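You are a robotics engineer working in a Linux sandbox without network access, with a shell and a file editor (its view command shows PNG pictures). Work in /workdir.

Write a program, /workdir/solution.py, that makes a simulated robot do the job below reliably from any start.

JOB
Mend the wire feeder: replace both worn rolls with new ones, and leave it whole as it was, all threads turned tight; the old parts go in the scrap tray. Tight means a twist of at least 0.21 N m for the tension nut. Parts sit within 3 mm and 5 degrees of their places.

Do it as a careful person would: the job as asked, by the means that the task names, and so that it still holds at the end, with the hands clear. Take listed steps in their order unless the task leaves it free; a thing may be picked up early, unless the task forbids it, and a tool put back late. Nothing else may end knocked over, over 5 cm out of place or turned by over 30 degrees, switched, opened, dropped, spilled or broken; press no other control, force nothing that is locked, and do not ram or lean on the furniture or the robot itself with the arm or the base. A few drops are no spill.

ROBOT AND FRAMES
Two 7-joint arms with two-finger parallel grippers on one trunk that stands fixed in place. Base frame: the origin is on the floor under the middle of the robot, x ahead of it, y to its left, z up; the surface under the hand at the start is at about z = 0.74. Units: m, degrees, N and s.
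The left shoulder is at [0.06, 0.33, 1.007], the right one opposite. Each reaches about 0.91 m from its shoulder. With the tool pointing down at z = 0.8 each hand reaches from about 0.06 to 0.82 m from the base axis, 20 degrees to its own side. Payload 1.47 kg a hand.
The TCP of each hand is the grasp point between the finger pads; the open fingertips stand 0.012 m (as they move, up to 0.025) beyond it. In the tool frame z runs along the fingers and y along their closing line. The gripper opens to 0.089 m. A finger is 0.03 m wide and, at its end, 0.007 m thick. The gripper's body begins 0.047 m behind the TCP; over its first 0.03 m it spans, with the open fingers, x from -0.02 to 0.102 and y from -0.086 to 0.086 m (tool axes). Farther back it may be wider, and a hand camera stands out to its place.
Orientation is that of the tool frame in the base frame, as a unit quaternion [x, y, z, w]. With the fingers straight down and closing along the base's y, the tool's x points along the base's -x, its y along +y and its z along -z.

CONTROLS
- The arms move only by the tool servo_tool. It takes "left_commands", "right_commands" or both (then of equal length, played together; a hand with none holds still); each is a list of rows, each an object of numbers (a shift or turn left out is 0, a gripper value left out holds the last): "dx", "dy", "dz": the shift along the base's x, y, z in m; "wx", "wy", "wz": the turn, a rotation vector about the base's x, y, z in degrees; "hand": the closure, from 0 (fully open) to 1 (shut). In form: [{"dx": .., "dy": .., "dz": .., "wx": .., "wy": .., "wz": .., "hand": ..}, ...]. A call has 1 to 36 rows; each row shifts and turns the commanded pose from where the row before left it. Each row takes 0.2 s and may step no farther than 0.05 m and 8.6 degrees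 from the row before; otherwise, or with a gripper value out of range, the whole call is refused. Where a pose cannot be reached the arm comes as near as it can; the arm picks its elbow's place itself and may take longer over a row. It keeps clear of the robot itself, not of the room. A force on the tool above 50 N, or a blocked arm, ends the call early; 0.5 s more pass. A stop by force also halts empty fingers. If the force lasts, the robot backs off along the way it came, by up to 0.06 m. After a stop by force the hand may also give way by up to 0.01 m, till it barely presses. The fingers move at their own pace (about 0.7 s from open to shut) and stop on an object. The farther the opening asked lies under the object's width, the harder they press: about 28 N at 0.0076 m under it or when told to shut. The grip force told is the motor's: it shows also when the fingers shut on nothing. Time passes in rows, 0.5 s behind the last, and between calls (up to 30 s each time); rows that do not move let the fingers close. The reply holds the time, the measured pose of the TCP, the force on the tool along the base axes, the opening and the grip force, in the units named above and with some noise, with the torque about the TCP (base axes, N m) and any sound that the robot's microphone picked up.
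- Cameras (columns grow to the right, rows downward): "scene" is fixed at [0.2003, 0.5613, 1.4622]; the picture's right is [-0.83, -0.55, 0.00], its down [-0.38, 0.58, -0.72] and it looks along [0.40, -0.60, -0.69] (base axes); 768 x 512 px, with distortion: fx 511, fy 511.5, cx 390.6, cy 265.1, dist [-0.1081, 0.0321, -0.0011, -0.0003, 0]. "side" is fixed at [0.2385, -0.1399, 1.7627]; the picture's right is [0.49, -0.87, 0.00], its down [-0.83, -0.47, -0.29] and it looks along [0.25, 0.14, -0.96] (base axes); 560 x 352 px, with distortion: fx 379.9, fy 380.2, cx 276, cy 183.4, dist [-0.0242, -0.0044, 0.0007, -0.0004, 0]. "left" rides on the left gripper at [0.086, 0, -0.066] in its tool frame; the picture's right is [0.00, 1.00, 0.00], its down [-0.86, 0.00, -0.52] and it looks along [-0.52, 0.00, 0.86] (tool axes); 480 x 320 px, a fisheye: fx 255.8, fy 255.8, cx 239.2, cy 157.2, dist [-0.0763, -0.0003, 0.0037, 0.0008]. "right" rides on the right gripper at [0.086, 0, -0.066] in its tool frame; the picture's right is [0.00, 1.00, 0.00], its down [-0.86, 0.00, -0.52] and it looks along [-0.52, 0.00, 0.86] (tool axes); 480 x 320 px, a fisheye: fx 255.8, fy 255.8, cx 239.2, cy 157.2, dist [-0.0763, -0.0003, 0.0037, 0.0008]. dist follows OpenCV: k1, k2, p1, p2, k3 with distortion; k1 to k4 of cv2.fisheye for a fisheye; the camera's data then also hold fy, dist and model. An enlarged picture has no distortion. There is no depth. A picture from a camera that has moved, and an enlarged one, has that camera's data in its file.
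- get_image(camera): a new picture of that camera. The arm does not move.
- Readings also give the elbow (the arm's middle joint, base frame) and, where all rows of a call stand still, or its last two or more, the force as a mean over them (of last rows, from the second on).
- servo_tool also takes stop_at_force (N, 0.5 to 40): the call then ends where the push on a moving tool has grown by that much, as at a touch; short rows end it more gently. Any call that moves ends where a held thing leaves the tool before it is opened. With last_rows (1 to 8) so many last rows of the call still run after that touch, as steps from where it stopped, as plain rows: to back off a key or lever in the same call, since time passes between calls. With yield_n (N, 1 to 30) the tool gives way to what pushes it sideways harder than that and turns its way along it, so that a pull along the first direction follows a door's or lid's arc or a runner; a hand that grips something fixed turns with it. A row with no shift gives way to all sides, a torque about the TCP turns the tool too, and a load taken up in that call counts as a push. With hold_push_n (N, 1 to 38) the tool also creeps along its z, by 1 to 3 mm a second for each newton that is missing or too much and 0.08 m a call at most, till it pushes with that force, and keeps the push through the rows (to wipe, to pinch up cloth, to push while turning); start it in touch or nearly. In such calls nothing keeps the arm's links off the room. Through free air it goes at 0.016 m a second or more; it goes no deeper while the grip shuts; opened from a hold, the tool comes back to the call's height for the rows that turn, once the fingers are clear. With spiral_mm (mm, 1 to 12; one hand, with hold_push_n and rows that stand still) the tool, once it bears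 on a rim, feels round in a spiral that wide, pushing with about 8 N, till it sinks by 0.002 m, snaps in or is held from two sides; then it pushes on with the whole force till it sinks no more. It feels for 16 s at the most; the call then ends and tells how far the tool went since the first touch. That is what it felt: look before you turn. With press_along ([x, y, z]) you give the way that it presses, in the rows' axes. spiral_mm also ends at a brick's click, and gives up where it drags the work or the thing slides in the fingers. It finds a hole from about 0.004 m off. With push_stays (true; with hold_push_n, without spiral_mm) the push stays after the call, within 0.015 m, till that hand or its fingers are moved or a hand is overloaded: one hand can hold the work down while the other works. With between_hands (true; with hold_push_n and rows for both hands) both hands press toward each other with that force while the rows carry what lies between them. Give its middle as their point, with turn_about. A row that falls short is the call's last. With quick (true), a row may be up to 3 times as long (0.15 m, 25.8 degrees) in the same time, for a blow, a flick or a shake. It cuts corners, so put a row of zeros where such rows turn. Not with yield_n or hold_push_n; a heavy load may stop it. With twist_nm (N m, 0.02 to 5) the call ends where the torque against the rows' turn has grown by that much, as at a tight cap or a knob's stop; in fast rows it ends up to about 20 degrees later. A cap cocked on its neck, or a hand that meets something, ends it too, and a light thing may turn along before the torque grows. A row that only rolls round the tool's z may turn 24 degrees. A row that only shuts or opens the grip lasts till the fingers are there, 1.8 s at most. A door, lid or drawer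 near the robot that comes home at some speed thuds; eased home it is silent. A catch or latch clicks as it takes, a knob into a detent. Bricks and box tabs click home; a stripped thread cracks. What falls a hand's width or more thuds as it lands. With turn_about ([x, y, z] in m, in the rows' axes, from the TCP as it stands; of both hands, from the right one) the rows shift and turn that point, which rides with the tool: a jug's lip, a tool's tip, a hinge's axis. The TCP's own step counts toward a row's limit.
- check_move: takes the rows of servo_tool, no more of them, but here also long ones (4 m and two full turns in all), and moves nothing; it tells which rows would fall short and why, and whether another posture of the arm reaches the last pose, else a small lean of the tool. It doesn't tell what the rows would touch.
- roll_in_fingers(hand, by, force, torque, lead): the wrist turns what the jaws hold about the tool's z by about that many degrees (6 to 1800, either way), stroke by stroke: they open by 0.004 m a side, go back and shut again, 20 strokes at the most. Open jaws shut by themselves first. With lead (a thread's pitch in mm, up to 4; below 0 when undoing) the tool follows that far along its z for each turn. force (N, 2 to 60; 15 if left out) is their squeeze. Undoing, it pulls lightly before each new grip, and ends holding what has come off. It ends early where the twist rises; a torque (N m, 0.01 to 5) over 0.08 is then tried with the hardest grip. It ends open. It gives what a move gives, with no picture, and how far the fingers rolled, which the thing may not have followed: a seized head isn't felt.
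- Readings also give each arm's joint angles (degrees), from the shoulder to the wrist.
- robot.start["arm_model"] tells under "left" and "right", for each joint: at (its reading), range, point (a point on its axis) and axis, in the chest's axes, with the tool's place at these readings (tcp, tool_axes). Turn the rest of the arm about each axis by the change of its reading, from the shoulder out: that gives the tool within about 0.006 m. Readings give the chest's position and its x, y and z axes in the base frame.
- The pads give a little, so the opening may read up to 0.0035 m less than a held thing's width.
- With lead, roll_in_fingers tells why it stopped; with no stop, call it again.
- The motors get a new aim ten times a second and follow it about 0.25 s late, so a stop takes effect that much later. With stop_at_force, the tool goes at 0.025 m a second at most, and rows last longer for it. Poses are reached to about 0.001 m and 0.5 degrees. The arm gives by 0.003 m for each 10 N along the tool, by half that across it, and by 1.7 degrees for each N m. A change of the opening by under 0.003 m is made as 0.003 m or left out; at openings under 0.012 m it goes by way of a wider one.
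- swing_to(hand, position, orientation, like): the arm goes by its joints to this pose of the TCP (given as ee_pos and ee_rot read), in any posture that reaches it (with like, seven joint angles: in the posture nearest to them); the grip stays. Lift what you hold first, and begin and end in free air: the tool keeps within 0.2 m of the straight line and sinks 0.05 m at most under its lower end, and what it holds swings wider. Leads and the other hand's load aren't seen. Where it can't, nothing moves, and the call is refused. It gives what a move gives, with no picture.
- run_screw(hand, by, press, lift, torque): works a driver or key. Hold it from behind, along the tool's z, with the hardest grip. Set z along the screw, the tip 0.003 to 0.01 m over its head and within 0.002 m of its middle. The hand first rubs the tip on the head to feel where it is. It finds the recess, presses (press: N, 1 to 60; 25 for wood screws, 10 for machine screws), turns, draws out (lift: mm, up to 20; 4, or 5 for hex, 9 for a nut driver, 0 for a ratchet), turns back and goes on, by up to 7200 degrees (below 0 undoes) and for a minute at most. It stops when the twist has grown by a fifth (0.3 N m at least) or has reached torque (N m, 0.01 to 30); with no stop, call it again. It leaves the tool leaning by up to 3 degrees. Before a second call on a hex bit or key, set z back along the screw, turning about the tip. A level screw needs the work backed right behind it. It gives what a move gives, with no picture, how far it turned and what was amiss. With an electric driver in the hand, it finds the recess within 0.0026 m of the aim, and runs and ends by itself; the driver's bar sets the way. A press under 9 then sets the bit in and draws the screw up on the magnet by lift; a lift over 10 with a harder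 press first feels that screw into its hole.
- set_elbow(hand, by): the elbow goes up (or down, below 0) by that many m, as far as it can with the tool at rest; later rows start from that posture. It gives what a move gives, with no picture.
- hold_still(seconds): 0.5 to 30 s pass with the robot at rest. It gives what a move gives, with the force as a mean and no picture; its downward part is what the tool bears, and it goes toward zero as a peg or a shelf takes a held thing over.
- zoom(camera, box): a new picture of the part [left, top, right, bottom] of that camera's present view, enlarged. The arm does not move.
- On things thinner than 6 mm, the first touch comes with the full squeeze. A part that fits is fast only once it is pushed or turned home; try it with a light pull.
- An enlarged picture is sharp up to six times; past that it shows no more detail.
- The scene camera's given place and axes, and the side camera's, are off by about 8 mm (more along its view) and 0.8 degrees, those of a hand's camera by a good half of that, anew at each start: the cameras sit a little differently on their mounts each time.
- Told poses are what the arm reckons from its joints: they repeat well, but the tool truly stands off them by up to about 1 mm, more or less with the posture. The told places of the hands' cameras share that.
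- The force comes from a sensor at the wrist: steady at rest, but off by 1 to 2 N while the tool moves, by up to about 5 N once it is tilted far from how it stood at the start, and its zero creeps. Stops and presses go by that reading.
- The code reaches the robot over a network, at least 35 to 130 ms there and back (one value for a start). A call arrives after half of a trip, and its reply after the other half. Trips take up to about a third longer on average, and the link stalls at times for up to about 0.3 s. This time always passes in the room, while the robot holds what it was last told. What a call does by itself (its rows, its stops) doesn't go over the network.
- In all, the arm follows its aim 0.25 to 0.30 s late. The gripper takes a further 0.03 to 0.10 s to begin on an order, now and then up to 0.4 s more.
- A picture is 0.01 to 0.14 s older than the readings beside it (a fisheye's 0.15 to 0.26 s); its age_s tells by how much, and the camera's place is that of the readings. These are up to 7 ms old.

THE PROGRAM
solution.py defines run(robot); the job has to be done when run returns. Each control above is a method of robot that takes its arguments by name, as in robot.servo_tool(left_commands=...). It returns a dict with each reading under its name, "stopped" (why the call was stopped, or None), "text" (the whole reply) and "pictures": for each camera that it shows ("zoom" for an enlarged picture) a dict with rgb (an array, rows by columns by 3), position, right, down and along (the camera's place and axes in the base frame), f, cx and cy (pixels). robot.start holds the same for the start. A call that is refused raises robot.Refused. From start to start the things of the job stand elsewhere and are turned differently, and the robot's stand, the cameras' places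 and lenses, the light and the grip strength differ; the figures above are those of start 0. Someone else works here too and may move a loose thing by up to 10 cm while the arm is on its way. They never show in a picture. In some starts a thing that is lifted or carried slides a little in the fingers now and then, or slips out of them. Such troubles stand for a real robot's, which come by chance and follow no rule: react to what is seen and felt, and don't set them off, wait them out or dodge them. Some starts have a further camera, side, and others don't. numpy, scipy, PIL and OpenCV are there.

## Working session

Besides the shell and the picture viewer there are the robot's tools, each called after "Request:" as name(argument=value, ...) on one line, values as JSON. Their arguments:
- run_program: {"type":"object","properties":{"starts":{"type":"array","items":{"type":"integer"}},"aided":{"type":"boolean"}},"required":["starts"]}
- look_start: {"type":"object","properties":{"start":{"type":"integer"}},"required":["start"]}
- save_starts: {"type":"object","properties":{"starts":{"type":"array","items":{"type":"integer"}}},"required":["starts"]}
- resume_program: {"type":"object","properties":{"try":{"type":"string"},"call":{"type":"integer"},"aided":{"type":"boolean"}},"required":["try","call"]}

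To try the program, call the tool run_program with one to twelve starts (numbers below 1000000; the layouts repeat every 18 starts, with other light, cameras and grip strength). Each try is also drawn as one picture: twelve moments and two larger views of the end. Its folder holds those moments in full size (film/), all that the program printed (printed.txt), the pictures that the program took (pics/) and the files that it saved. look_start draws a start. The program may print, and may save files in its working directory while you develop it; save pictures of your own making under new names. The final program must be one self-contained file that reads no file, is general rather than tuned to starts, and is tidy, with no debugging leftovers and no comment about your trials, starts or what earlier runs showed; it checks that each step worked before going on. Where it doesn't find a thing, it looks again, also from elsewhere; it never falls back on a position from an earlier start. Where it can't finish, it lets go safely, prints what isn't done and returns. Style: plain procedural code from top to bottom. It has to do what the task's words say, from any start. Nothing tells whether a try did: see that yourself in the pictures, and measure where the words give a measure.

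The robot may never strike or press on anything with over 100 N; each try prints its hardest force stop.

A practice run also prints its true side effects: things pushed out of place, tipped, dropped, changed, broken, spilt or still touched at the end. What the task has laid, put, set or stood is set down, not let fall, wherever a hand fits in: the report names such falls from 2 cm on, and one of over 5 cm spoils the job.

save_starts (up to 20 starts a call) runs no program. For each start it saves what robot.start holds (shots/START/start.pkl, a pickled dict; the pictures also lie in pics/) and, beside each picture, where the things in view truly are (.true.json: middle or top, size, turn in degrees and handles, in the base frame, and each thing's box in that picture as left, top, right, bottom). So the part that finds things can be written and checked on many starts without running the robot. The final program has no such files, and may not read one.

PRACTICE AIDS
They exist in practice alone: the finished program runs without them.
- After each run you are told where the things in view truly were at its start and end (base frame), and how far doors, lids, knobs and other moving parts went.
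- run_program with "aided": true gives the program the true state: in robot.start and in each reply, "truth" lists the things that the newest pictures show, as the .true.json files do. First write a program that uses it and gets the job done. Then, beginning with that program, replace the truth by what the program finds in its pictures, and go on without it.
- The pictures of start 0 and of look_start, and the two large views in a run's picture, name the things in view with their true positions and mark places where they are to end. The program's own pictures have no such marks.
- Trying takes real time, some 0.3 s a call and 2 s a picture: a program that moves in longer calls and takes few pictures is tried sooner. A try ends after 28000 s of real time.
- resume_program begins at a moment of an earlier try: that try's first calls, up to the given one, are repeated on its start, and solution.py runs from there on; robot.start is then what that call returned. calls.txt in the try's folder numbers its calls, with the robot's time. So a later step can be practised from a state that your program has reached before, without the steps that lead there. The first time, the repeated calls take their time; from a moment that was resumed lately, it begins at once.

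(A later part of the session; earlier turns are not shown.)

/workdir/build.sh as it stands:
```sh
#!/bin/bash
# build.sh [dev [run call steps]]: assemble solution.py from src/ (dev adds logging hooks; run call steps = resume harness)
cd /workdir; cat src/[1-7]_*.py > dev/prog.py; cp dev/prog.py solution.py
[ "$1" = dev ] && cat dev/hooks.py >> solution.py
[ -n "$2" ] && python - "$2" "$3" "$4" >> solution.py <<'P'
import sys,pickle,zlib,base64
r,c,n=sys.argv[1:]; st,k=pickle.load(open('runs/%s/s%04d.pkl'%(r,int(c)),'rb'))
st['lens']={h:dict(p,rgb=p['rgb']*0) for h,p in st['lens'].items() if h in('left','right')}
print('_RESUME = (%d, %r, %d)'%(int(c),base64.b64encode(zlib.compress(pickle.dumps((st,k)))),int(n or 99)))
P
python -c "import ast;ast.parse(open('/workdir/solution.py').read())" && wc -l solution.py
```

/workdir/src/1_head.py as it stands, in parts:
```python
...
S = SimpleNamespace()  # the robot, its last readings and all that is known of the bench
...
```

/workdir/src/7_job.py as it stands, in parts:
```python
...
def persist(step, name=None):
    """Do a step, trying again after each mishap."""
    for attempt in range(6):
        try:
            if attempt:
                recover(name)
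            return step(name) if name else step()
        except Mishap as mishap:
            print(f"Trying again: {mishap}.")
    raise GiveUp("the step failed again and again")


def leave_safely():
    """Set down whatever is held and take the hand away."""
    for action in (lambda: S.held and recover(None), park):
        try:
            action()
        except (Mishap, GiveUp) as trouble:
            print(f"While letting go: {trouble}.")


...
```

Request:
run_program(starts=[312,313,314,315,316,317,318,319,320,321,322,323])

```text
start 312: the program ran to its end; ended at 1516 s after 1074 calls; force stops 0; side effects: none; picture: runs/043_start312/film.png
truly, at the start (base frame, m): new roll middle [0.546, -0.096, 0.747], turned -6.0 degrees; new roll middle [0.597, 0.15, 0.747], turned -35.0 degrees; pressure bridge middle [0.681, 0.0, 0.821], turned -90.0 degrees; roll cap middle [0.665, 0.04, 0.817], turned -90.0 degrees; roll cap middle [0.665, -0.04, 0.817], turned -90.0 degrees; tension nut middle [0.657, 0.092, 0.844], turned -90.0 degrees; tension nut middle [0.657, -0.092, 0.844], turned -90.0 degrees; worn roll middle [0.665, 0.04, 0.801], turned -90.0 degrees; worn roll middle [0.665, -0.04, 0.801], turned -90.0 degrees; scrap top [0.774, -0.271, 0.744], turned -69.0 degrees
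truly, at the end (base frame, m): new roll middle [0.665, 0.04, 0.801], turned -150.0 degrees; new roll middle [0.665, -0.04, 0.801], turned -30.0 degrees; pressure bridge middle [0.681, 0.0, 0.821], turned -90.0 degrees; roll cap middle [0.665, 0.04, 0.817], turned 165.0 degrees; roll cap middle [0.665, -0.04, 0.817], turned 90.0 degrees; tension nut middle [0.657, 0.092, 0.844], turned -106.0 degrees; tension nut middle [0.657, -0.092, 0.844], turned -92.0 degrees; worn roll middle [0.762, -0.243, 0.751], turned 111.0 degrees; worn roll middle [0.783, -0.301, 0.751], turned 111.0 degrees; scrap top [0.774, -0.271, 0.744], turned -69.0 degrees
Trying again: the right nut isn't where it was.
Both rolls are replaced, the feeder is whole and its nuts are tight.

start 313: the program ran to its end; ended at 1439 s after 999 calls; force stops 0; side effects: none; picture: runs/043_start313/film.png
truly, at the start (base frame, m): new roll middle [0.662, 0.389, 0.747], turned -57.0 degrees; new roll middle [0.626, 0.269, 0.747], turned -134.0 degrees; pressure bridge middle [0.631, 0.05, 0.821], turned -90.0 degrees; roll cap middle [0.615, 0.09, 0.817], turned -90.0 degrees; roll cap middle [0.615, 0.01, 0.817], turned -90.0 degrees; tension nut middle [0.607, 0.142, 0.844], turned -90.0 degrees; tension nut middle [0.607, -0.042, 0.844], turned -90.0 degrees; worn roll middle [0.615, 0.09, 0.801], turned -90.0 degrees; worn roll middle [0.615, 0.01, 0.801], turned -90.0 degrees; scrap top [0.723, -0.207, 0.744], turned -121.0 degrees
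truly, at the end (base frame, m): new roll middle [0.615, 0.01, 0.801], turned -29.0 degrees; new roll middle [0.615, 0.09, 0.801], turned 91.0 degrees; pressure bridge middle [0.632, 0.05, 0.821], turned -90.0 degrees; roll cap middle [0.615, 0.09, 0.817], turned -30.0 degrees; roll cap middle [0.615, 0.01, 0.817], turned -180.0 degrees; tension nut middle [0.607, 0.142, 0.844], turned -115.0 degrees; tension nut middle [0.607, -0.042, 0.844], turned -110.0 degrees; worn roll middle [0.706, -0.232, 0.751], turned 59.0 degrees; worn roll middle [0.737, -0.181, 0.751], turned 59.0 degrees; scrap top [0.723, -0.207, 0.744], turned -121.0 degrees
Both rolls are replaced, the feeder is whole and its nuts are tight.

start 314: the program ran to its end; ended at 1398 s after 1021 calls; force stops 0; side effects: none; picture: runs/043_start314/film.png
truly, at the start (base frame, m): new roll middle [0.584, 0.122, 0.747], turned -117.0 degrees; new roll middle [0.554, 0.205, 0.747], turned -29.0 degrees; pressure bridge middle [0.531, -0.1, 0.821], turned -90.0 degrees; roll cap middle [0.515, -0.06, 0.817], turned -90.0 degrees; roll cap middle [0.515, -0.14, 0.817], turned -90.0 degrees; tension nut middle [0.507, -0.008, 0.844], turned -90.0 degrees; tension nut middle [0.507, -0.192, 0.844], turned -90.0 degrees; worn roll middle [0.515, -0.06, 0.801], turned -90.0 degrees; worn roll middle [0.515, -0.14, 0.801], turned -90.0 degrees; scrap top [0.568, -0.323, 0.744], turned -79.0 degrees; scrap tray middle [0.568, -0.323, 0.757], turned -79.0 degrees
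truly, at the end (base frame, m): new roll middle [0.515, -0.06, 0.801], turned 91.0 degrees; new roll middle [0.515, -0.14, 0.801], turned -150.0 degrees; pressure bridge middle [0.531, -0.1, 0.821], turned -90.0 degrees; roll cap middle [0.515, -0.06, 0.817], turned 0.0 degrees; roll cap middle [0.515, -0.14, 0.817], turned 0.0 degrees; tension nut middle [0.507, -0.008, 0.844], turned 164.0 degrees; tension nut middle [0.507, -0.192, 0.844], turned 142.0 degrees; worn roll middle [0.561, -0.295, 0.751], turned -80.0 degrees; worn roll middle [0.572, -0.354, 0.751], turned -79.0 degrees; scrap top [0.568, -0.323, 0.744], turned -79.0 degrees; scrap tray middle [0.568, -0.323, 0.757], turned -79.0 degrees
Both rolls are replaced, the feeder is whole and its nuts are tight.

start 315: the program ran to its end; ended at 1379 s after 998 calls; force stops 0; side effects: none; picture: runs/043_start315/film.png
truly, at the start (base frame, m): new roll middle [0.516, 0.338, 0.747], turned -178.0 degrees; new roll middle [0.652, 0.286, 0.747], turned 25.0 degrees; pressure bridge middle [0.581, 0.05, 0.821], turned -90.0 degrees; roll cap middle [0.565, 0.09, 0.817], turned -90.0 degrees; roll cap middle [0.565, 0.01, 0.817], turned -90.0 degrees; tension nut middle [0.557, 0.142, 0.844], turned -90.0 degrees; tension nut middle [0.557, -0.042, 0.844], turned -90.0 degrees; worn roll middle [0.565, 0.09, 0.801], turned -90.0 degrees; worn roll middle [0.565, 0.01, 0.801], turned -90.0 degrees; scrap top [0.659, -0.199, 0.744], turned -101.0 degrees; scrap tray middle [0.659, -0.199, 0.757], turned -101.0 degrees
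truly, at the end (base frame, m): new roll middle [0.565, 0.09, 0.801], turned 30.0 degrees; new roll middle [0.565, 0.01, 0.801], turned 31.0 degrees; pressure bridge middle [0.581, 0.05, 0.821], turned -90.0 degrees; roll cap middle [0.565, 0.09, 0.817], turned 0.0 degrees; roll cap middle [0.565, 0.01, 0.817], turned 0.0 degrees; tension nut middle [0.557, 0.142, 0.844], turned -139.0 degrees; tension nut middle [0.557, -0.042, 0.844], turned -160.0 degrees; worn roll middle [0.653, -0.23, 0.751], turned -100.0 degrees; worn roll middle [0.665, -0.17, 0.751], turned 79.0 degrees; scrap top [0.659, -0.199, 0.744], turned -101.0 degrees
Both rolls are replaced, the feeder is whole and its nuts are tight.

start 316: the program ran to its end; ended at 1410 s after 1030 calls; force stops 0; side effects: none; picture: runs/043_start316/film.png
truly, at the start (base frame, m): new roll middle [0.673, 0.035, 0.747], turned 159.0 degrees; new roll middle [0.576, 0.318, 0.747], turned -159.0 degrees; pressure bridge middle [0.581, 0.1, 0.821], turned -90.0 degrees; roll cap middle [0.565, 0.14, 0.817], turned -90.0 degrees; roll cap middle [0.565, 0.06, 0.817], turned -90.0 degrees; tension nut middle [0.557, 0.192, 0.844], turned -90.0 degrees; tension nut middle [0.557, 0.008, 0.844], turned -90.0 degrees; worn roll middle [0.565, 0.14, 0.801], turned -90.0 degrees; worn roll middle [0.565, 0.06, 0.801], turned -90.0 degrees; scrap top [0.552, -0.16, 0.744], turned -57.0 degrees; scrap tray middle [0.552, -0.16, 0.757], turned -57.0 degrees
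truly, at the end (base frame, m): new roll middle [0.565, 0.14, 0.801], turned -90.0 degrees; new roll middle [0.566, 0.06, 0.801], turned -150.0 degrees; pressure bridge middle [0.581, 0.1, 0.821], turned -90.0 degrees; roll cap middle [0.565, 0.14, 0.817], turned 110.0 degrees; roll cap middle [0.565, 0.06, 0.817], turned 76.0 degrees; tension nut middle [0.557, 0.192, 0.844], turned 130.0 degrees; tension nut middle [0.557, 0.008, 0.844], turned 152.0 degrees; worn roll middle [0.536, -0.137, 0.751], turned 123.0 degrees; worn roll middle [0.565, -0.185, 0.751], turned -57.0 degrees; scrap top [0.552, -0.16, 0.744], turned -57.0 degrees
Both rolls are replaced, the feeder is whole and its nuts are tight.

start 317: the program ran to its end; ended at 1459 s after 1051 calls; force stops 0; side effects: none; picture: runs/043_start317/film.png
truly, at the start (base frame, m): new roll middle [0.658, 0.341, 0.747], turned 51.0 degrees; new roll middle [0.433, 0.252, 0.747], turned 137.0 degrees; pressure bridge middle [0.531, 0.05, 0.821], turned -90.0 degrees; tension nut middle [0.507, 0.142, 0.844], turned -90.0 degrees; tension nut middle [0.507, -0.042, 0.844], turned -90.0 degrees; worn roll middle [0.515, 0.09, 0.801], turned -90.0 degrees; worn roll middle [0.515, 0.01, 0.801], turned -90.0 degrees; scrap top [0.515, -0.233, 0.744], turned -112.0 degrees; scrap tray middle [0.515, -0.233, 0.757], turned -112.0 degrees
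truly, at the end (base frame, m): new roll middle [0.515, 0.011, 0.801], turned 30.0 degrees; new roll middle [0.516, 0.09, 0.801], turned -30.0 degrees; pressure bridge middle [0.531, 0.05, 0.821], turned -90.0 degrees; roll cap middle [0.515, 0.09, 0.817], turned -15.0 degrees; roll cap middle [0.515, 0.01, 0.817], turned 0.0 degrees; tension nut middle [0.507, 0.142, 0.844], turned -103.0 degrees; tension nut middle [0.507, -0.042, 0.844], turned 146.0 degrees; worn roll middle [0.502, -0.264, 0.751], turned 68.0 degrees; worn roll middle [0.524, -0.206, 0.751], turned 68.0 degrees; scrap top [0.515, -0.233, 0.744], turned -112.0 degrees; scrap tray middle [0.515, -0.233, 0.757], turned -112.0 degrees
Trying again: the left new roll slipped out of the fingers.
Both rolls are replaced, the feeder is whole and its nuts are tight.

start 318: the program ran to its end; ended at 1537 s after 1096 calls; force stops 0; side effects: none; picture: runs/043_start318/film.png
truly, at the start (base frame, m): new roll middle [0.674, 0.251, 0.747], turned -110.0 degrees; new roll middle [0.703, 0.334, 0.747], turned -4.0 degrees; pressure bridge middle [0.681, 0.0, 0.821], turned -90.0 degrees; roll cap middle [0.665, 0.04, 0.817], turned -90.0 degrees; roll cap middle [0.665, -0.04, 0.817], turned -90.0 degrees; tension nut middle [0.657, 0.092, 0.844], turned -90.0 degrees; tension nut middle [0.657, -0.092, 0.844], turned -90.0 degrees; worn roll middle [0.665, 0.04, 0.801], turned -90.0 degrees; worn roll middle [0.665, -0.04, 0.801], turned -90.0 degrees; scrap top [0.592, -0.217, 0.744], turned -60.0 degrees; scrap tray middle [0.592, -0.217, 0.757], turned -60.0 degrees
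truly, at the end (base frame, m): new roll middle [0.665, 0.04, 0.801], turned 89.0 degrees; new roll middle [0.665, -0.04, 0.801], turned -90.0 degrees; pressure bridge middle [0.681, 0.0, 0.821], turned -90.0 degrees; roll cap middle [0.665, 0.04, 0.817], turned 165.0 degrees; roll cap middle [0.665, -0.04, 0.817], turned -72.0 degrees; tension nut middle [0.657, 0.092, 0.844], turned 158.0 degrees; tension nut middle [0.657, -0.092, 0.844], turned 78.0 degrees; worn roll middle [0.575, -0.191, 0.751], turned 121.0 degrees; worn roll middle [0.604, -0.243, 0.751], turned 120.0 degrees; scrap top [0.592, -0.217, 0.744], turned -60.0 degrees
Trying again: the pressure bridge slipped out of the fingers.
Both rolls are replaced, the feeder is whole and its nuts are tight.

start 319: the program ran to its end; ended at 1465 s after 1070 calls; force stops 0; side effects: none; picture: runs/043_start319/film.png
truly, at the start (base frame, m): new roll middle [0.512, 0.291, 0.747], turned -28.0 degrees; new roll middle [0.484, 0.174, 0.747], turned -179.0 degrees; pressure bridge middle [0.531, 0.0, 0.821], turned -90.0 degrees; roll cap middle [0.515, -0.04, 0.817], turned -90.0 degrees; tension nut middle [0.507, 0.092, 0.844], turned -90.0 degrees; tension nut middle [0.507, -0.092, 0.844], turned -90.0 degrees; worn roll middle [0.515, 0.04, 0.801], turned -90.0 degrees; worn roll middle [0.515, -0.04, 0.801], turned -90.0 degrees; scrap top [0.502, -0.281, 0.744], turned -94.0 degrees; scrap tray middle [0.502, -0.281, 0.757], turned -94.0 degrees
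truly, at the end (base frame, m): new roll middle [0.515, -0.04, 0.801], turned 150.0 degrees; new roll middle [0.515, 0.04, 0.801], turned -30.0 degrees; pressure bridge middle [0.531, 0.0, 0.821], turned -90.0 degrees; roll cap middle [0.515, 0.04, 0.817], turned 90.0 degrees; roll cap middle [0.515, -0.04, 0.817], turned -45.0 degrees; tension nut middle [0.507, 0.092, 0.844], turned 82.0 degrees; tension nut middle [0.507, -0.092, 0.844], turned 74.0 degrees; worn roll middle [0.497, -0.312, 0.751], turned -94.0 degrees; worn roll middle [0.505, -0.253, 0.751], turned 86.0 degrees; scrap top [0.502, -0.281, 0.744], turned -94.0 degrees; scrap tray middle [0.502, -0.281, 0.757], turned -94.0 degrees
Trying again: the left new roll slipped out of the fingers.
Both rolls are replaced, the feeder is whole and its nuts are tight.

start 320: the program ran to its end; ended at 1405 s after 1011 calls; force stops 0; side effects: none; picture: runs/043_start320/film.png
truly, at the start (base frame, m): new roll middle [0.747, 0.199, 0.747], turned 15.0 degrees; new roll middle [0.496, 0.247, 0.747], turned -57.0 degrees; pressure bridge middle [0.631, 0.05, 0.821], turned -90.0 degrees; roll cap middle [0.615, 0.09, 0.817], turned -90.0 degrees; roll cap middle [0.615, 0.01, 0.817], turned -90.0 degrees; tension nut middle [0.607, 0.142, 0.844], turned -90.0 degrees; tension nut middle [0.607, -0.042, 0.844], turned -90.0 degrees; worn roll middle [0.615, 0.09, 0.801], turned -90.0 degrees; worn roll middle [0.615, 0.01, 0.801], turned -90.0 degrees; scrap top [0.566, -0.172, 0.744], turned -115.0 degrees; scrap tray middle [0.566, -0.172, 0.757], turned -115.0 degrees
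truly, at the end (base frame, m): new roll middle [0.615, 0.01, 0.801], turned 149.0 degrees; new roll middle [0.615, 0.09, 0.801], turned -30.0 degrees; pressure bridge middle [0.631, 0.05, 0.821], turned -90.0 degrees; roll cap middle [0.615, 0.09, 0.817], turned 0.0 degrees; roll cap middle [0.615, 0.01, 0.817], turned 90.0 degrees; tension nut middle [0.607, 0.142, 0.844], turned 178.0 degrees; tension nut middle [0.607, -0.042, 0.844], turned 173.0 degrees; worn roll middle [0.578, -0.147, 0.751], turned -115.0 degrees; worn roll middle [0.554, -0.2, 0.751], turned -115.0 degrees; scrap top [0.566, -0.172, 0.744], turned -115.0 degrees
Both rolls are replaced, the feeder is whole and its nuts are tight.

start 321: the program ran to its end; ended at 1489 s after 1062 calls; force stops 0; side effects: none; picture: runs/043_start321/film.png
truly, at the start (base frame, m): new roll middle [0.632, 0.06, 0.747], turned 94.0 degrees; new roll middle [0.376, -0.186, 0.747], turned 126.0 degrees; pressure bridge middle [0.531, -0.1, 0.821], turned -90.0 degrees; roll cap middle [0.515, -0.06, 0.817], turned -90.0 degrees; roll cap middle [0.515, -0.14, 0.817], turned -90.0 degrees; tension nut middle [0.507, -0.008, 0.844], turned -90.0 degrees; tension nut middle [0.507, -0.192, 0.844], turned -90.0 degrees; worn roll middle [0.515, -0.06, 0.801], turned -90.0 degrees; worn roll middle [0.515, -0.14, 0.801], turned -90.0 degrees; scrap top [0.62, -0.399, 0.744], turned -70.0 degrees; scrap tray middle [0.62, -0.399, 0.757], turned -70.0 degrees
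truly, at the end (base frame, m): new roll middle [0.515, -0.139, 0.801], turned -30.0 degrees; new roll middle [0.515, -0.06, 0.801], turned 150.0 degrees; pressure bridge middle [0.531, -0.1, 0.821], turned -90.0 degrees; roll cap middle [0.515, -0.06, 0.817], turned 83.0 degrees; roll cap middle [0.515, -0.14, 0.817], turned 15.0 degrees; tension nut middle [0.507, -0.008, 0.844], turned 163.0 degrees; tension nut middle [0.507, -0.192, 0.844], turned 141.0 degrees; worn roll middle [0.607, -0.37, 0.751], turned -69.0 degrees; worn roll middle [0.629, -0.427, 0.751], turned -70.0 degrees; scrap top [0.62, -0.399, 0.744], turned -70.0 degrees; scrap tray middle [0.62, -0.399, 0.757], turned -70.0 degrees
Trying again: the left cap isn't where it was.
Both rolls are replaced, the feeder is whole and its nuts are tight.

start 322: the program ran to its end; ended at 1502 s after 1065 calls; force stops 0; side effects: none; picture: runs/043_start322/film.png
truly, at the start (base frame, m): new roll middle [0.446, 0.006, 0.747], turned -51.0 degrees; new roll middle [0.528, 0.063, 0.747], turned -14.0 degrees; pressure bridge middle [0.631, -0.1, 0.821], turned -90.0 degrees; roll cap middle [0.615, -0.06, 0.817], turned -90.0 degrees; tension nut middle [0.607, -0.008, 0.844], turned -90.0 degrees; tension nut middle [0.607, -0.192, 0.844], turned -90.0 degrees; worn roll middle [0.615, -0.06, 0.801], turned -90.0 degrees; worn roll middle [0.615, -0.14, 0.801], turned -90.0 degrees; scrap top [0.671, -0.387, 0.744], turned -69.0 degrees
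truly, at the end (base frame, m): new roll middle [0.615, -0.06, 0.801], turned 90.0 degrees; new roll middle [0.615, -0.14, 0.801], turned -90.0 degrees; pressure bridge middle [0.631, -0.1, 0.821], turned -90.0 degrees; roll cap middle [0.615, -0.06, 0.817], turned 1.0 degrees; roll cap middle [0.615, -0.14, 0.817], turned -33.0 degrees; tension nut middle [0.607, -0.008, 0.844], turned 87.0 degrees; tension nut middle [0.607, -0.192, 0.844], turned 115.0 degrees; worn roll middle [0.652, -0.341, 0.751], turned -69.0 degrees; worn roll middle [0.673, -0.399, 0.751], turned -70.0 degrees; scrap top [0.671, -0.387, 0.744], turned -69.0 degrees
Trying again: the right new roll isn't where it was.
Both rolls are replaced, the feeder is whole and its nuts are tight.

start 323: the program ran to its end; ended at 1445 s after 1042 calls; force stops 0; side effects: none; picture: runs/043_start323/film.png
truly, at the start (base frame, m): new roll middle [0.622, 0.149, 0.747], turned 36.0 degrees; new roll middle [0.44, 0.097, 0.747], turned 131.0 degrees; pressure bridge middle [0.581, -0.05, 0.821], turned -90.0 degrees; roll cap middle [0.565, -0.01, 0.817], turned -90.0 degrees; roll cap middle [0.565, -0.09, 0.817], turned -90.0 degrees; tension nut middle [0.557, 0.042, 0.844], turned -90.0 degrees; tension nut middle [0.557, -0.142, 0.844], turned -90.0 degrees; worn roll middle [0.565, -0.01, 0.801], turned -90.0 degrees; worn roll middle [0.565, -0.09, 0.801], turned -90.0 degrees; scrap top [0.536, -0.307, 0.744], turned -118.0 degrees; leaflet middle [0.794, 0.081, 0.873], turned -81.0 degrees
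truly, at the end (base frame, m): new roll middle [0.566, -0.09, 0.801], turned -90.0 degrees; new roll middle [0.565, -0.01, 0.801], turned 90.0 degrees; pressure bridge middle [0.581, -0.049, 0.821], turned -90.0 degrees; roll cap middle [0.565, -0.01, 0.817], turned 0.0 degrees; roll cap middle [0.565, -0.09, 0.817], turned -180.0 degrees; tension nut middle [0.557, 0.042, 0.844], turned 158.0 degrees; tension nut middle [0.557, -0.142, 0.844], turned -19.0 degrees; worn roll middle [0.521, -0.334, 0.751], turned 62.0 degrees; worn roll middle [0.549, -0.28, 0.751], turned 62.0 degrees; scrap top [0.536, -0.307, 0.744], turned -118.0 degrees; scrap tray middle [0.536, -0.307, 0.757], turned -118.0 degrees
Both rolls are replaced, the feeder is whole and its nuts are tight.
```

View /workdir/runs/043_start323/film.png

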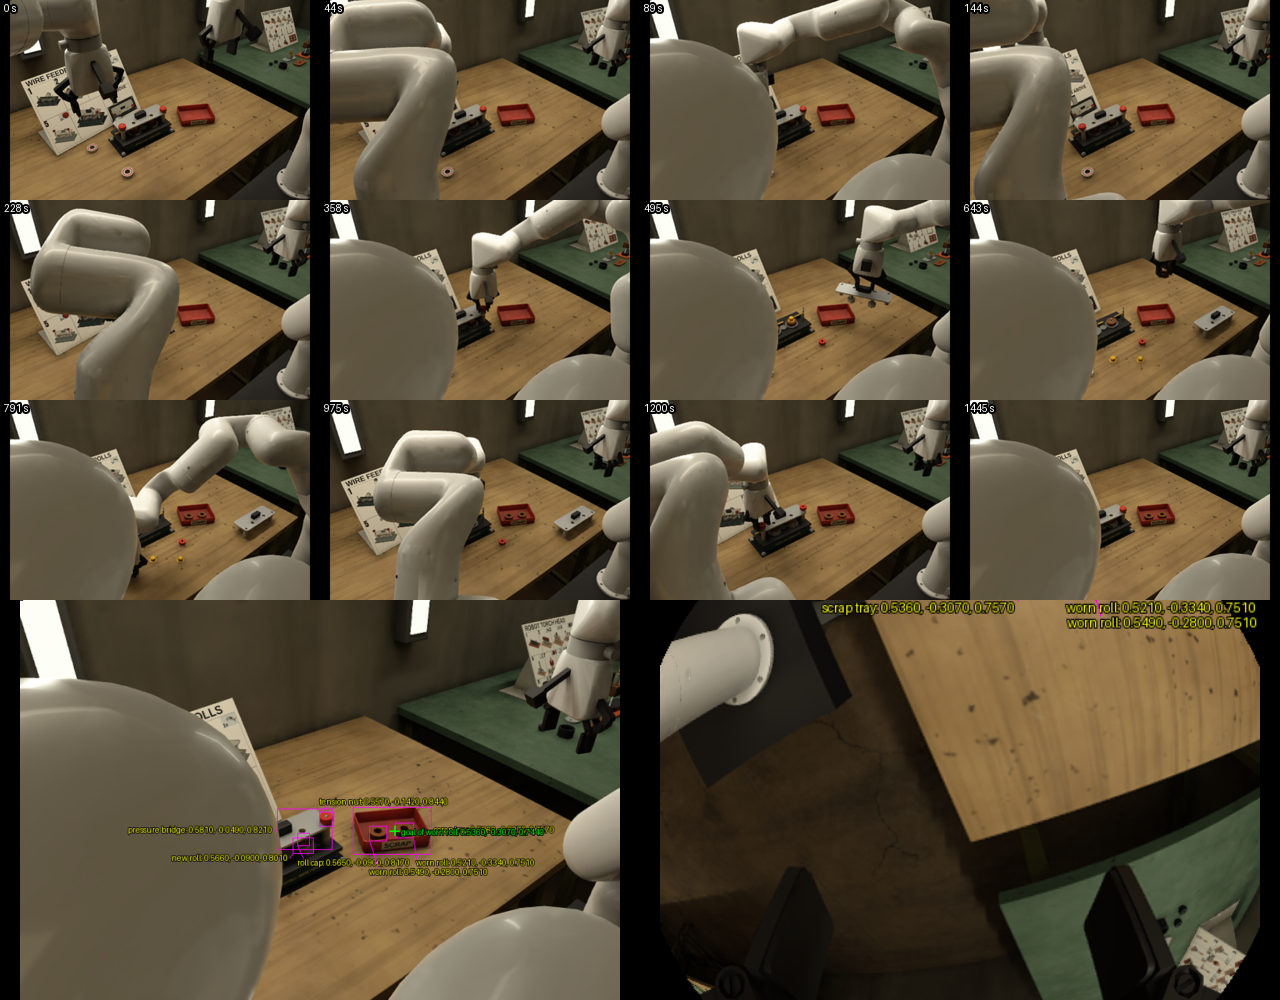

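```bash
cd /workdir; for s in $(seq 312 323); do echo -n $s; awk '/===== tighten/{printf "\n   "} /  roll /{printf "%s ", $4}' runs/043_start$s/log.txt; echo; done; grep -h END runs/043_*/log.txt | cut -c1-40
```

```text
312
   -0.06 0.13 0.16 0.16 0.26 0.22 0.24 0.32 0.36 0.39 
   -0.15 0.2 0.25 0.18 0.28 0.26 0.27 0.32 0.36 
313
   -0.11 0.14 0.16 0.2 0.26 0.28 0.21 0.24 0.22 0.18 -0.05 0.28 0.25 0.1 0.35 0.22 0.42 
   -0.11 0.15 0.19 0.22 0.24 0.29 0.33 0.36 
314
   -0.08 0.17 0.16 0.19 0.16 0.28 0.29 0.33 0.3 0.35 
   -0.04 0.17 0.12 0.21 0.24 0.27 0.2 0.31 0.28 0.31 0.32 0.4 
315
   -0.14 0.17 0.16 0.2 0.21 0.25 0.23 0.33 0.34 0.25 0.3 0.41 
   -0.11 0.14 0.16 0.19 0.23 0.25 0.3 0.27 0.25 0.2 0.14 0.17 0.1 0.12 0.2 0.21 0.28 0.34 0.36 
316
   -0.1 0.06 0.08 0.09 0.17 0.18 0.2 0.15 0.23 0.24 0.26 0.32 0.28 0.26 0.32 0.29 0.46 
   -0.17 0.18 0.24 0.24 0.26 0.26 0.28 0.27 0.29 0.35 0.42 
317
   -0.15 0.19 0.2 0.15 0.25 0.25 0.32 0.33 0.31 
   -0.13 0.17 0.19 0.17 0.22 0.24 0.23 0.17 0.21 0.06 0.18 0.1 0.1 0.19 0.28 0.3 0.34 0.31 
318
   -0.11 0.11 0.1 0.11 0.15 0.18 0.23 0.24 0.24 0.25 0.28 0.29 0.34 0.33 
   -0.1 0.11 0.15 0.14 0.16 0.15 0.07 0.17 0.17 0.16 0.22 0.23 0.28 0.33 0.34 
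319
   -0.15 0.17 0.18 0.18 0.17 0.25 0.21 0.23 0.24 0.04 0.19 0.15 0.18 0.16 0.19 0.3 0.26 0.28 0.41 
   -0.11 0.12 0.17 0.13 0.24 0.27 0.21 0.29 0.3 0.36 
320
   -0.08 0.17 0.12 0.24 0.25 0.24 0.26 0.22 0.35 0.33 0.31 
   -0.11 0.17 0.14 0.22 0.22 0.26 0.25 0.3 0.33 0.26 0.27 0.24 0.15 0.11 0.17 0.28 0.28 0.37 
321
   -0.09 0.17 0.17 0.26 0.19 0.25 0.31 0.3 0.37 
   -0.11 0.12 0.16 0.21 0.16 0.18 0.26 0.26 0.25 0.32 0.34 0.4 
322
   -0.12 0.16 0.13 0.17 0.15 0.23 0.18 0.2 0.14 0.13 0.06 0.1 0.15 0.24 0.23 0.35 0.37 
   -0.13 0.18 0.15 0.11 0.24 0.24 0.3 0.35 0.28 
323
   -0.1 0.21 0.2 0.24 0.3 0.21 0.36 0.35 0.33 
   -0.1 0.3 0.32 0.34 
1516 END cpu 51 calls 1074 bias {'left':
1439 END cpu 46 calls 999 bias {'left': 
1398 END cpu 45 calls 1021 bias {'left':
1379 END cpu 48 calls 998 bias {'left': 
1410 END cpu 49 calls 1030 bias {'left':
1459 END cpu 54 calls 1051 bias {'left':
1537 END cpu 52 calls 1096 bias {'left':
1465 END cpu 54 calls 1070 bias {'left':
1405 END cpu 46 calls 1011 bias {'left':
1489 END cpu 47 calls 1062 bias {'left':
1502 END cpu 59 calls 1065 bias {'left':
1444 END cpu 52 calls 1042 bias {'left':
```

```bash
cd /workdir; python - <<'E'
def sub(p,a,b):
    s=open(p).read(); assert s.count(a)==1,a
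    open(p,'w').write(s.replace(a,b))
sub('src/7_job.py',"        except Mishap as mishap:\n","        except (Mishap, S.robot.Refused) as mishap:\n")
sub('src/7_job.py',"        except (Mishap, GiveUp) as trouble:\n","        except (Mishap, GiveUp, S.robot.Refused) as trouble:\n")
E
rm -rf src_v3; cp -r src src_v3; ./build.sh dev
```

```text
1566 solution.py
```

Request:
run_program(starts=[4001,4002,4003,4004,4005,4006,4007,4008,4009,4010,4011,4012])

```text
start 4001: the program ran to its end; ended at 1481 s after 1046 calls; force stops 0; side effects: none; picture: runs/044_start4001/film.png
truly, at the start (base frame, m): new roll middle [0.522, 0.265, 0.747], turned -171.0 degrees; new roll middle [0.674, 0.135, 0.747], turned -163.0 degrees; pressure bridge middle [0.581, 0.0, 0.821], turned -90.0 degrees; roll cap middle [0.565, 0.04, 0.817], turned -90.0 degrees; roll cap middle [0.565, -0.04, 0.817], turned -90.0 degrees; tension nut middle [0.557, 0.092, 0.844], turned -90.0 degrees; tension nut middle [0.557, -0.092, 0.844], turned -90.0 degrees; worn roll middle [0.565, 0.04, 0.801], turned -90.0 degrees; worn roll middle [0.565, -0.04, 0.801], turned -90.0 degrees; scrap top [0.546, -0.282, 0.744], turned -65.0 degrees; scrap tray middle [0.546, -0.282, 0.757], turned -65.0 degrees
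truly, at the end (base frame, m): new roll middle [0.565, 0.04, 0.801], turned 30.0 degrees; new roll middle [0.565, -0.04, 0.801], turned -89.0 degrees; pressure bridge middle [0.581, 0.0, 0.821], turned -90.0 degrees; roll cap middle [0.565, 0.04, 0.817], turned -15.0 degrees; roll cap middle [0.565, -0.04, 0.817], turned 15.0 degrees; tension nut middle [0.557, 0.092, 0.844], turned 160.0 degrees; tension nut middle [0.557, -0.092, 0.844], turned 106.0 degrees; worn roll middle [0.532, -0.255, 0.751], turned -65.0 degrees; worn roll middle [0.556, -0.308, 0.751], turned -66.0 degrees; scrap top [0.546, -0.282, 0.744], turned -65.0 degrees; scrap tray middle [0.546, -0.282, 0.757], turned -65.0 degrees
Trying again: the left new roll slipped out of the fingers.
Both rolls are replaced, the feeder is whole and its nuts are tight.

start 4002: the program ran to its end; ended at 1487 s after 1072 calls; force stops 0; side effects: none; picture: runs/044_start4002/film.png
truly, at the start (base frame, m): new roll middle [0.546, -0.096, 0.747], turned -6.0 degrees; new roll middle [0.597, 0.15, 0.747], turned -35.0 degrees; pressure bridge middle [0.681, 0.0, 0.821], turned -90.0 degrees; roll cap middle [0.665, 0.04, 0.817], turned -90.0 degrees; roll cap middle [0.665, -0.04, 0.817], turned -90.0 degrees; tension nut middle [0.657, 0.092, 0.844], turned -90.0 degrees; tension nut middle [0.657, -0.092, 0.844], turned -90.0 degrees; worn roll middle [0.665, 0.04, 0.801], turned -90.0 degrees; worn roll middle [0.665, -0.04, 0.801], turned -90.0 degrees; scrap top [0.774, -0.271, 0.744], turned -69.0 degrees
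truly, at the end (base frame, m): new roll middle [0.665, 0.04, 0.801], turned -90.0 degrees; new roll middle [0.665, -0.04, 0.801], turned -30.0 degrees; pressure bridge middle [0.681, 0.0, 0.821], turned -90.0 degrees; roll cap middle [0.665, 0.04, 0.817], turned 90.0 degrees; roll cap middle [0.665, -0.04, 0.817], turned 90.0 degrees; tension nut middle [0.657, 0.092, 0.844], turned 85.0 degrees; tension nut middle [0.657, -0.092, 0.844], turned 100.0 degrees; worn roll middle [0.761, -0.244, 0.751], turned 111.0 degrees; worn roll middle [0.782, -0.301, 0.751], turned 111.0 degrees; scrap top [0.774, -0.271, 0.744], turned -69.0 degrees
Trying again: the left new roll slipped out of the fingers.
Both rolls are replaced, the feeder is whole and its nuts are tight.

start 4003: the program ran to its end; ended at 1411 s after 1029 calls; force stops 0; side effects: none; picture: runs/044_start4003/film.png
truly, at the start (base frame, m): new roll middle [0.662, 0.389, 0.747], turned -57.0 degrees; new roll middle [0.626, 0.269, 0.747], turned -134.0 degrees; pressure bridge middle [0.631, 0.05, 0.821], turned -90.0 degrees; roll cap middle [0.615, 0.09, 0.817], turned -90.0 degrees; roll cap middle [0.615, 0.01, 0.817], turned -90.0 degrees; tension nut middle [0.607, 0.142, 0.844], turned -90.0 degrees; tension nut middle [0.607, -0.042, 0.844], turned -90.0 degrees; worn roll middle [0.615, 0.09, 0.801], turned -90.0 degrees; worn roll middle [0.615, 0.01, 0.801], turned -90.0 degrees; scrap top [0.723, -0.207, 0.744], turned -121.0 degrees
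truly, at the end (base frame, m): new roll middle [0.616, 0.01, 0.801], turned 150.0 degrees; new roll middle [0.615, 0.09, 0.801], turned 90.0 degrees; pressure bridge middle [0.631, 0.05, 0.821], turned -90.0 degrees; roll cap middle [0.615, 0.09, 0.817], turned -30.0 degrees; roll cap middle [0.615, 0.01, 0.817], turned 107.0 degrees; tension nut middle [0.607, 0.142, 0.844], turned -138.0 degrees; tension nut middle [0.607, -0.042, 0.844], turned 96.0 degrees; worn roll middle [0.706, -0.234, 0.751], turned -122.0 degrees; worn roll middle [0.737, -0.18, 0.751], turned -120.0 degrees; scrap top [0.723, -0.207, 0.744], turned -121.0 degrees
Both rolls are replaced, the feeder is whole and its nuts are tight.

start 4004: the program ran to its end; ended at 1412 s after 1047 calls; force stops 0; side effects: none; picture: runs/044_start4004/film.png
truly, at the start (base frame, m): new roll middle [0.584, 0.122, 0.747], turned -117.0 degrees; new roll middle [0.554, 0.205, 0.747], turned -29.0 degrees; pressure bridge middle [0.531, -0.1, 0.821], turned -90.0 degrees; roll cap middle [0.515, -0.06, 0.817], turned -90.0 degrees; roll cap middle [0.515, -0.14, 0.817], turned -90.0 degrees; tension nut middle [0.507, -0.008, 0.844], turned -90.0 degrees; tension nut middle [0.507, -0.192, 0.844], turned -90.0 degrees; worn roll middle [0.515, -0.06, 0.801], turned -90.0 degrees; worn roll middle [0.515, -0.14, 0.801], turned -90.0 degrees; scrap top [0.568, -0.323, 0.744], turned -79.0 degrees; scrap tray middle [0.568, -0.323, 0.757], turned -79.0 degrees
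truly, at the end (base frame, m): new roll middle [0.515, -0.14, 0.801], turned -90.0 degrees; new roll middle [0.515, -0.06, 0.801], turned -150.0 degrees; pressure bridge middle [0.531, -0.101, 0.821], turned -90.0 degrees; roll cap middle [0.515, -0.06, 0.817], turned 0.0 degrees; roll cap middle [0.515, -0.14, 0.817], turned -72.0 degrees; tension nut middle [0.507, -0.008, 0.844], turned -154.0 degrees; tension nut middle [0.507, -0.192, 0.844], turned 66.0 degrees; worn roll middle [0.56, -0.296, 0.751], turned -79.0 degrees; worn roll middle [0.574, -0.355, 0.751], turned -79.0 degrees; scrap top [0.568, -0.323, 0.744], turned -79.0 degrees; scrap tray middle [0.568, -0.323, 0.757], turned -79.0 degrees
Trying again: the right cap isn't where it was.
Both rolls are replaced, the feeder is whole and its nuts are tight.

start 4005: the program ran to its end; ended at 1474 s after 1069 calls; force stops 0; side effects: none; picture: runs/044_start4005/film.png
truly, at the start (base frame, m): new roll middle [0.516, 0.338, 0.747], turned -178.0 degrees; new roll middle [0.652, 0.286, 0.747], turned 25.0 degrees; pressure bridge middle [0.581, 0.05, 0.821], turned -90.0 degrees; roll cap middle [0.565, 0.09, 0.817], turned -90.0 degrees; roll cap middle [0.565, 0.01, 0.817], turned -90.0 degrees; tension nut middle [0.557, 0.142, 0.844], turned -90.0 degrees; tension nut middle [0.557, -0.042, 0.844], turned -90.0 degrees; worn roll middle [0.565, 0.09, 0.801], turned -90.0 degrees; worn roll middle [0.565, 0.01, 0.801], turned -90.0 degrees; scrap top [0.659, -0.199, 0.744], turned -101.0 degrees
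truly, at the end (base frame, m): new roll middle [0.565, 0.09, 0.801], turned 30.0 degrees; new roll middle [0.565, 0.01, 0.801], turned 30.0 degrees; pressure bridge middle [0.582, 0.05, 0.821], turned -90.0 degrees; roll cap middle [0.565, 0.09, 0.817], turned 0.0 degrees; roll cap middle [0.565, 0.01, 0.817], turned 55.0 degrees; tension nut middle [0.557, 0.142, 0.844], turned -104.0 degrees; tension nut middle [0.557, -0.042, 0.844], turned -99.0 degrees; worn roll middle [0.651, -0.228, 0.751], turned 80.0 degrees; worn roll middle [0.662, -0.17, 0.751], turned 80.0 degrees; scrap top [0.659, -0.199, 0.744], turned -101.0 degrees
Trying again: the right cap slipped out of the fingers.
Both rolls are replaced, the feeder is whole and its nuts are tight.

start 4006: the program ran to its end; ended at 1379 s after 1033 calls; force stops 0; side effects: none; picture: runs/044_start4006/film.png
truly, at the start (base frame, m): new roll middle [0.673, 0.035, 0.747], turned 159.0 degrees; new roll middle [0.576, 0.318, 0.747], turned -159.0 degrees; pressure bridge middle [0.581, 0.1, 0.821], turned -90.0 degrees; roll cap middle [0.565, 0.14, 0.817], turned -90.0 degrees; roll cap middle [0.565, 0.06, 0.817], turned -90.0 degrees; tension nut middle [0.557, 0.192, 0.844], turned -90.0 degrees; tension nut middle [0.557, 0.008, 0.844], turned -90.0 degrees; worn roll middle [0.565, 0.14, 0.801], turned -90.0 degrees; worn roll middle [0.565, 0.06, 0.801], turned -90.0 degrees; scrap top [0.552, -0.16, 0.744], turned -57.0 degrees; scrap tray middle [0.552, -0.16, 0.757], turned -57.0 degrees
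truly, at the end (base frame, m): new roll middle [0.565, 0.14, 0.801], turned -90.0 degrees; new roll middle [0.565, 0.06, 0.801], turned -150.0 degrees; pressure bridge middle [0.581, 0.099, 0.821], turned -90.0 degrees; roll cap middle [0.565, 0.14, 0.817], turned 32.0 degrees; roll cap middle [0.565, 0.06, 0.817], turned -180.0 degrees; tension nut middle [0.557, 0.192, 0.844], turned 126.0 degrees; tension nut middle [0.557, 0.008, 0.844], turned 49.0 degrees; worn roll middle [0.535, -0.137, 0.751], turned -57.0 degrees; worn roll middle [0.567, -0.185, 0.751], turned -57.0 degrees; scrap top [0.552, -0.16, 0.744], turned -57.0 degrees
Trying again: the left cap isn't where it was.
Both rolls are replaced, the feeder is whole and its nuts are tight.

start 4007: the program ran to its end; ended at 1437 s after 1053 calls; force stops 0; side effects: none; picture: runs/044_start4007/film.png
truly, at the start (base frame, m): new roll middle [0.658, 0.341, 0.747], turned 51.0 degrees; new roll middle [0.433, 0.252, 0.747], turned 137.0 degrees; pressure bridge middle [0.531, 0.05, 0.821], turned -90.0 degrees; roll cap middle [0.515, 0.01, 0.817], turned -90.0 degrees; tension nut middle [0.507, 0.142, 0.844], turned -90.0 degrees; tension nut middle [0.507, -0.042, 0.844], turned -90.0 degrees; worn roll middle [0.515, 0.09, 0.801], turned -90.0 degrees; worn roll middle [0.515, 0.01, 0.801], turned -90.0 degrees; scrap top [0.515, -0.233, 0.744], turned -112.0 degrees; scrap tray middle [0.515, -0.233, 0.757], turned -112.0 degrees
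truly, at the end (base frame, m): new roll middle [0.515, 0.01, 0.801], turned 30.0 degrees; new roll middle [0.515, 0.09, 0.801], turned -29.0 degrees; pressure bridge middle [0.531, 0.05, 0.821], turned -90.0 degrees; roll cap middle [0.515, 0.09, 0.817], turned -90.0 degrees; roll cap middle [0.515, 0.01, 0.817], turned 0.0 degrees; tension nut middle [0.507, 0.142, 0.844], turned 73.0 degrees; tension nut middle [0.507, -0.042, 0.844], turned 161.0 degrees; worn roll middle [0.502, -0.261, 0.751], turned 65.0 degrees; worn roll middle [0.525, -0.207, 0.751], turned -112.0 degrees; scrap top [0.515, -0.233, 0.744], turned -112.0 degrees; scrap tray middle [0.515, -0.233, 0.757], turned -112.0 degrees
Trying again: the pressure bridge slipped out of the fingers.
Both rolls are replaced, the feeder is whole and its nuts are tight.

start 4008: the program ran to its end; ended at 1454 s after 1037 calls; force stops 0; side effects: none; picture: runs/044_start4008/film.png
truly, at the start (base frame, m): new roll middle [0.674, 0.251, 0.747], turned -110.0 degrees; new roll middle [0.703, 0.334, 0.747], turned -4.0 degrees; pressure bridge middle [0.681, 0.0, 0.821], turned -90.0 degrees; roll cap middle [0.665, 0.04, 0.817], turned -90.0 degrees; roll cap middle [0.665, -0.04, 0.817], turned -90.0 degrees; tension nut middle [0.657, 0.092, 0.844], turned -90.0 degrees; tension nut middle [0.657, -0.092, 0.844], turned -90.0 degrees; worn roll middle [0.665, 0.04, 0.801], turned -90.0 degrees; worn roll middle [0.665, -0.04, 0.801], turned -90.0 degrees; scrap top [0.592, -0.217, 0.744], turned -60.0 degrees; scrap tray middle [0.592, -0.217, 0.757], turned -60.0 degrees
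truly, at the end (base frame, m): new roll middle [0.665, 0.04, 0.801], turned -90.0 degrees; new roll middle [0.665, -0.04, 0.801], turned -90.0 degrees; pressure bridge middle [0.681, 0.0, 0.821], turned -90.0 degrees; roll cap middle [0.665, 0.04, 0.817], turned -14.0 degrees; roll cap middle [0.665, -0.04, 0.817], turned 0.0 degrees; tension nut middle [0.657, 0.092, 0.844], turned 148.0 degrees; tension nut middle [0.657, -0.092, 0.844], turned 83.0 degrees; worn roll middle [0.575, -0.19, 0.751], turned 121.0 degrees; worn roll middle [0.605, -0.243, 0.751], turned -60.0 degrees; scrap top [0.592, -0.217, 0.744], turned -60.0 degrees
Trying again: the left new roll isn't where it was.
Both rolls are replaced, the feeder is whole and its nuts are tight.

start 4009: the program ran to its end; ended at 1372 s after 1048 calls; force stops 0; side effects: none; picture: runs/044_start4009/film.png
truly, at the start (base frame, m): new roll middle [0.512, 0.291, 0.747], turned -28.0 degrees; new roll middle [0.484, 0.174, 0.747], turned -179.0 degrees; pressure bridge middle [0.531, 0.0, 0.821], turned -90.0 degrees; roll cap middle [0.515, 0.04, 0.817], turned -90.0 degrees; roll cap middle [0.515, -0.04, 0.817], turned -90.0 degrees; tension nut middle [0.507, 0.092, 0.844], turned -90.0 degrees; tension nut middle [0.507, -0.092, 0.844], turned -90.0 degrees; worn roll middle [0.515, 0.04, 0.801], turned -90.0 degrees; worn roll middle [0.515, -0.04, 0.801], turned -90.0 degrees; scrap top [0.502, -0.281, 0.744], turned -94.0 degrees; scrap tray middle [0.502, -0.281, 0.757], turned -94.0 degrees
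truly, at the end (base frame, m): new roll middle [0.515, -0.04, 0.801], turned 150.0 degrees; new roll middle [0.515, 0.04, 0.801], turned 150.0 degrees; pressure bridge middle [0.531, 0.0, 0.821], turned -90.0 degrees; roll cap middle [0.515, 0.04, 0.817], turned 90.0 degrees; roll cap middle [0.515, -0.04, 0.817], turned 0.0 degrees; tension nut middle [0.507, 0.092, 0.844], turned 115.0 degrees; tension nut middle [0.507, -0.092, 0.844], turned -117.0 degrees; worn roll middle [0.498, -0.31, 0.751], turned -94.0 degrees; worn roll middle [0.505, -0.253, 0.751], turned 86.0 degrees; scrap top [0.502, -0.281, 0.744], turned -94.0 degrees; scrap tray middle [0.502, -0.281, 0.757], turned -94.0 degrees
Trying again: the pressure bridge isn't where it was.
Both rolls are replaced, the feeder is whole and its nuts are tight.

start 4010: the program ran to its end; ended at 1473 s after 1009 calls; force stops 0; side effects: none; picture: runs/044_start4010/film.png
truly, at the start (base frame, m): new roll middle [0.747, 0.199, 0.747], turned 15.0 degrees; new roll middle [0.496, 0.247, 0.747], turned -57.0 degrees; pressure bridge middle [0.631, 0.05, 0.821], turned -90.0 degrees; roll cap middle [0.615, 0.09, 0.817], turned -90.0 degrees; roll cap middle [0.615, 0.01, 0.817], turned -90.0 degrees; tension nut middle [0.607, 0.142, 0.844], turned -90.0 degrees; tension nut middle [0.607, -0.042, 0.844], turned -90.0 degrees; worn roll middle [0.615, 0.09, 0.801], turned -90.0 degrees; worn roll middle [0.615, 0.01, 0.801], turned -90.0 degrees; scrap top [0.566, -0.172, 0.744], turned -115.0 degrees; scrap tray middle [0.566, -0.172, 0.757], turned -115.0 degrees
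truly, at the end (base frame, m): new roll middle [0.615, 0.01, 0.801], turned -30.0 degrees; new roll middle [0.615, 0.09, 0.801], turned 150.0 degrees; pressure bridge middle [0.631, 0.05, 0.821], turned -90.0 degrees; roll cap middle [0.615, 0.09, 0.817], turned 0.0 degrees; roll cap middle [0.615, 0.01, 0.817], turned -15.0 degrees; tension nut middle [0.607, 0.142, 0.844], turned 68.0 degrees; tension nut middle [0.607, -0.042, 0.844], turned 154.0 degrees; worn roll middle [0.577, -0.148, 0.751], turned -116.0 degrees; worn roll middle [0.552, -0.2, 0.751], turned 64.0 degrees; scrap top [0.566, -0.172, 0.744], turned -115.0 degrees
Both rolls are replaced, the feeder is whole and its nuts are tight.

start 4011: the program ran to its end; ended at 1361 s after 1008 calls; force stops 0; side effects: none; picture: runs/044_start4011/film.png
truly, at the start (base frame, m): new roll middle [0.632, 0.06, 0.747], turned 94.0 degrees; new roll middle [0.376, -0.186, 0.747], turned 126.0 degrees; pressure bridge middle [0.531, -0.1, 0.821], turned -90.0 degrees; roll cap middle [0.515, -0.06, 0.817], turned -90.0 degrees; roll cap middle [0.515, -0.14, 0.817], turned -90.0 degrees; tension nut middle [0.507, -0.008, 0.844], turned -90.0 degrees; tension nut middle [0.507, -0.192, 0.844], turned -90.0 degrees; worn roll middle [0.515, -0.06, 0.801], turned -90.0 degrees; worn roll middle [0.515, -0.14, 0.801], turned -90.0 degrees; scrap top [0.62, -0.399, 0.744], turned -70.0 degrees; scrap tray middle [0.62, -0.399, 0.757], turned -70.0 degrees
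truly, at the end (base frame, m): new roll middle [0.515, -0.14, 0.801], turned 150.0 degrees; new roll middle [0.515, -0.06, 0.801], turned 150.0 degrees; pressure bridge middle [0.531, -0.1, 0.821], turned -90.0 degrees; roll cap middle [0.515, -0.06, 0.817], turned 0.0 degrees; roll cap middle [0.515, -0.14, 0.817], turned 0.0 degrees; tension nut middle [0.507, -0.008, 0.844], turned 163.0 degrees; tension nut middle [0.507, -0.192, 0.844], turned 113.0 degrees; worn roll middle [0.607, -0.369, 0.751], turned 110.0 degrees; worn roll middle [0.629, -0.426, 0.751], turned 110.0 degrees; scrap top [0.62, -0.399, 0.744], turned -70.0 degrees; scrap tray middle [0.62, -0.399, 0.757], turned -70.0 degrees
Both rolls are replaced, the feeder is whole and its nuts are tight.

start 4012: the program ran to its end; ended at 1497 s after 1034 calls; force stops 0; side effects: none; picture: runs/044_start4012/film.png
truly, at the start (base frame, m): new roll middle [0.446, 0.006, 0.747], turned -51.0 degrees; new roll middle [0.528, 0.063, 0.747], turned -14.0 degrees; pressure bridge middle [0.631, -0.1, 0.821], turned -90.0 degrees; roll cap middle [0.615, -0.06, 0.817], turned -90.0 degrees; roll cap middle [0.615, -0.14, 0.817], turned -90.0 degrees; tension nut middle [0.607, -0.008, 0.844], turned -90.0 degrees; tension nut middle [0.607, -0.192, 0.844], turned -90.0 degrees; worn roll middle [0.615, -0.06, 0.801], turned -90.0 degrees; worn roll middle [0.615, -0.14, 0.801], turned -90.0 degrees; scrap top [0.671, -0.387, 0.744], turned -69.0 degrees
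truly, at the end (base frame, m): new roll middle [0.615, -0.06, 0.801], turned -91.0 degrees; new roll middle [0.615, -0.14, 0.801], turned 151.0 degrees; pressure bridge middle [0.631, -0.1, 0.821], turned -90.0 degrees; roll cap middle [0.615, -0.06, 0.817], turned -80.0 degrees; roll cap middle [0.615, -0.14, 0.817], turned -60.0 degrees; tension nut middle [0.607, -0.008, 0.844], turned -118.0 degrees; tension nut middle [0.607, -0.192, 0.844], turned -85.0 degrees; worn roll middle [0.653, -0.339, 0.751], turned -69.0 degrees; worn roll middle [0.673, -0.397, 0.751], turned -70.0 degrees; scrap top [0.671, -0.387, 0.744], turned -69.0 degrees
Trying again: the left cap slipped out of the fingers.
Both rolls are replaced, the feeder is whole and its nuts are tight.
```

```bash
cd /workdir; ls *.png *.jpg dev/*.png dev/*.jpg /tmp/*.png 2>/dev/null | head -30; ls runs/ | grep -E "^00[0-9]" | head -20; ls runs/001_start0/pics 2>/dev/null | head -20; ls runs/002_start0/pics 2>/dev/null | head
```

```text
/tmp/a.png
/tmp/b.png
/tmp/m0.png
/tmp/m1.png
002_start8
003_start0
004_start0
005_start0
006_start0
007_start0
008_start0
009_start0
```

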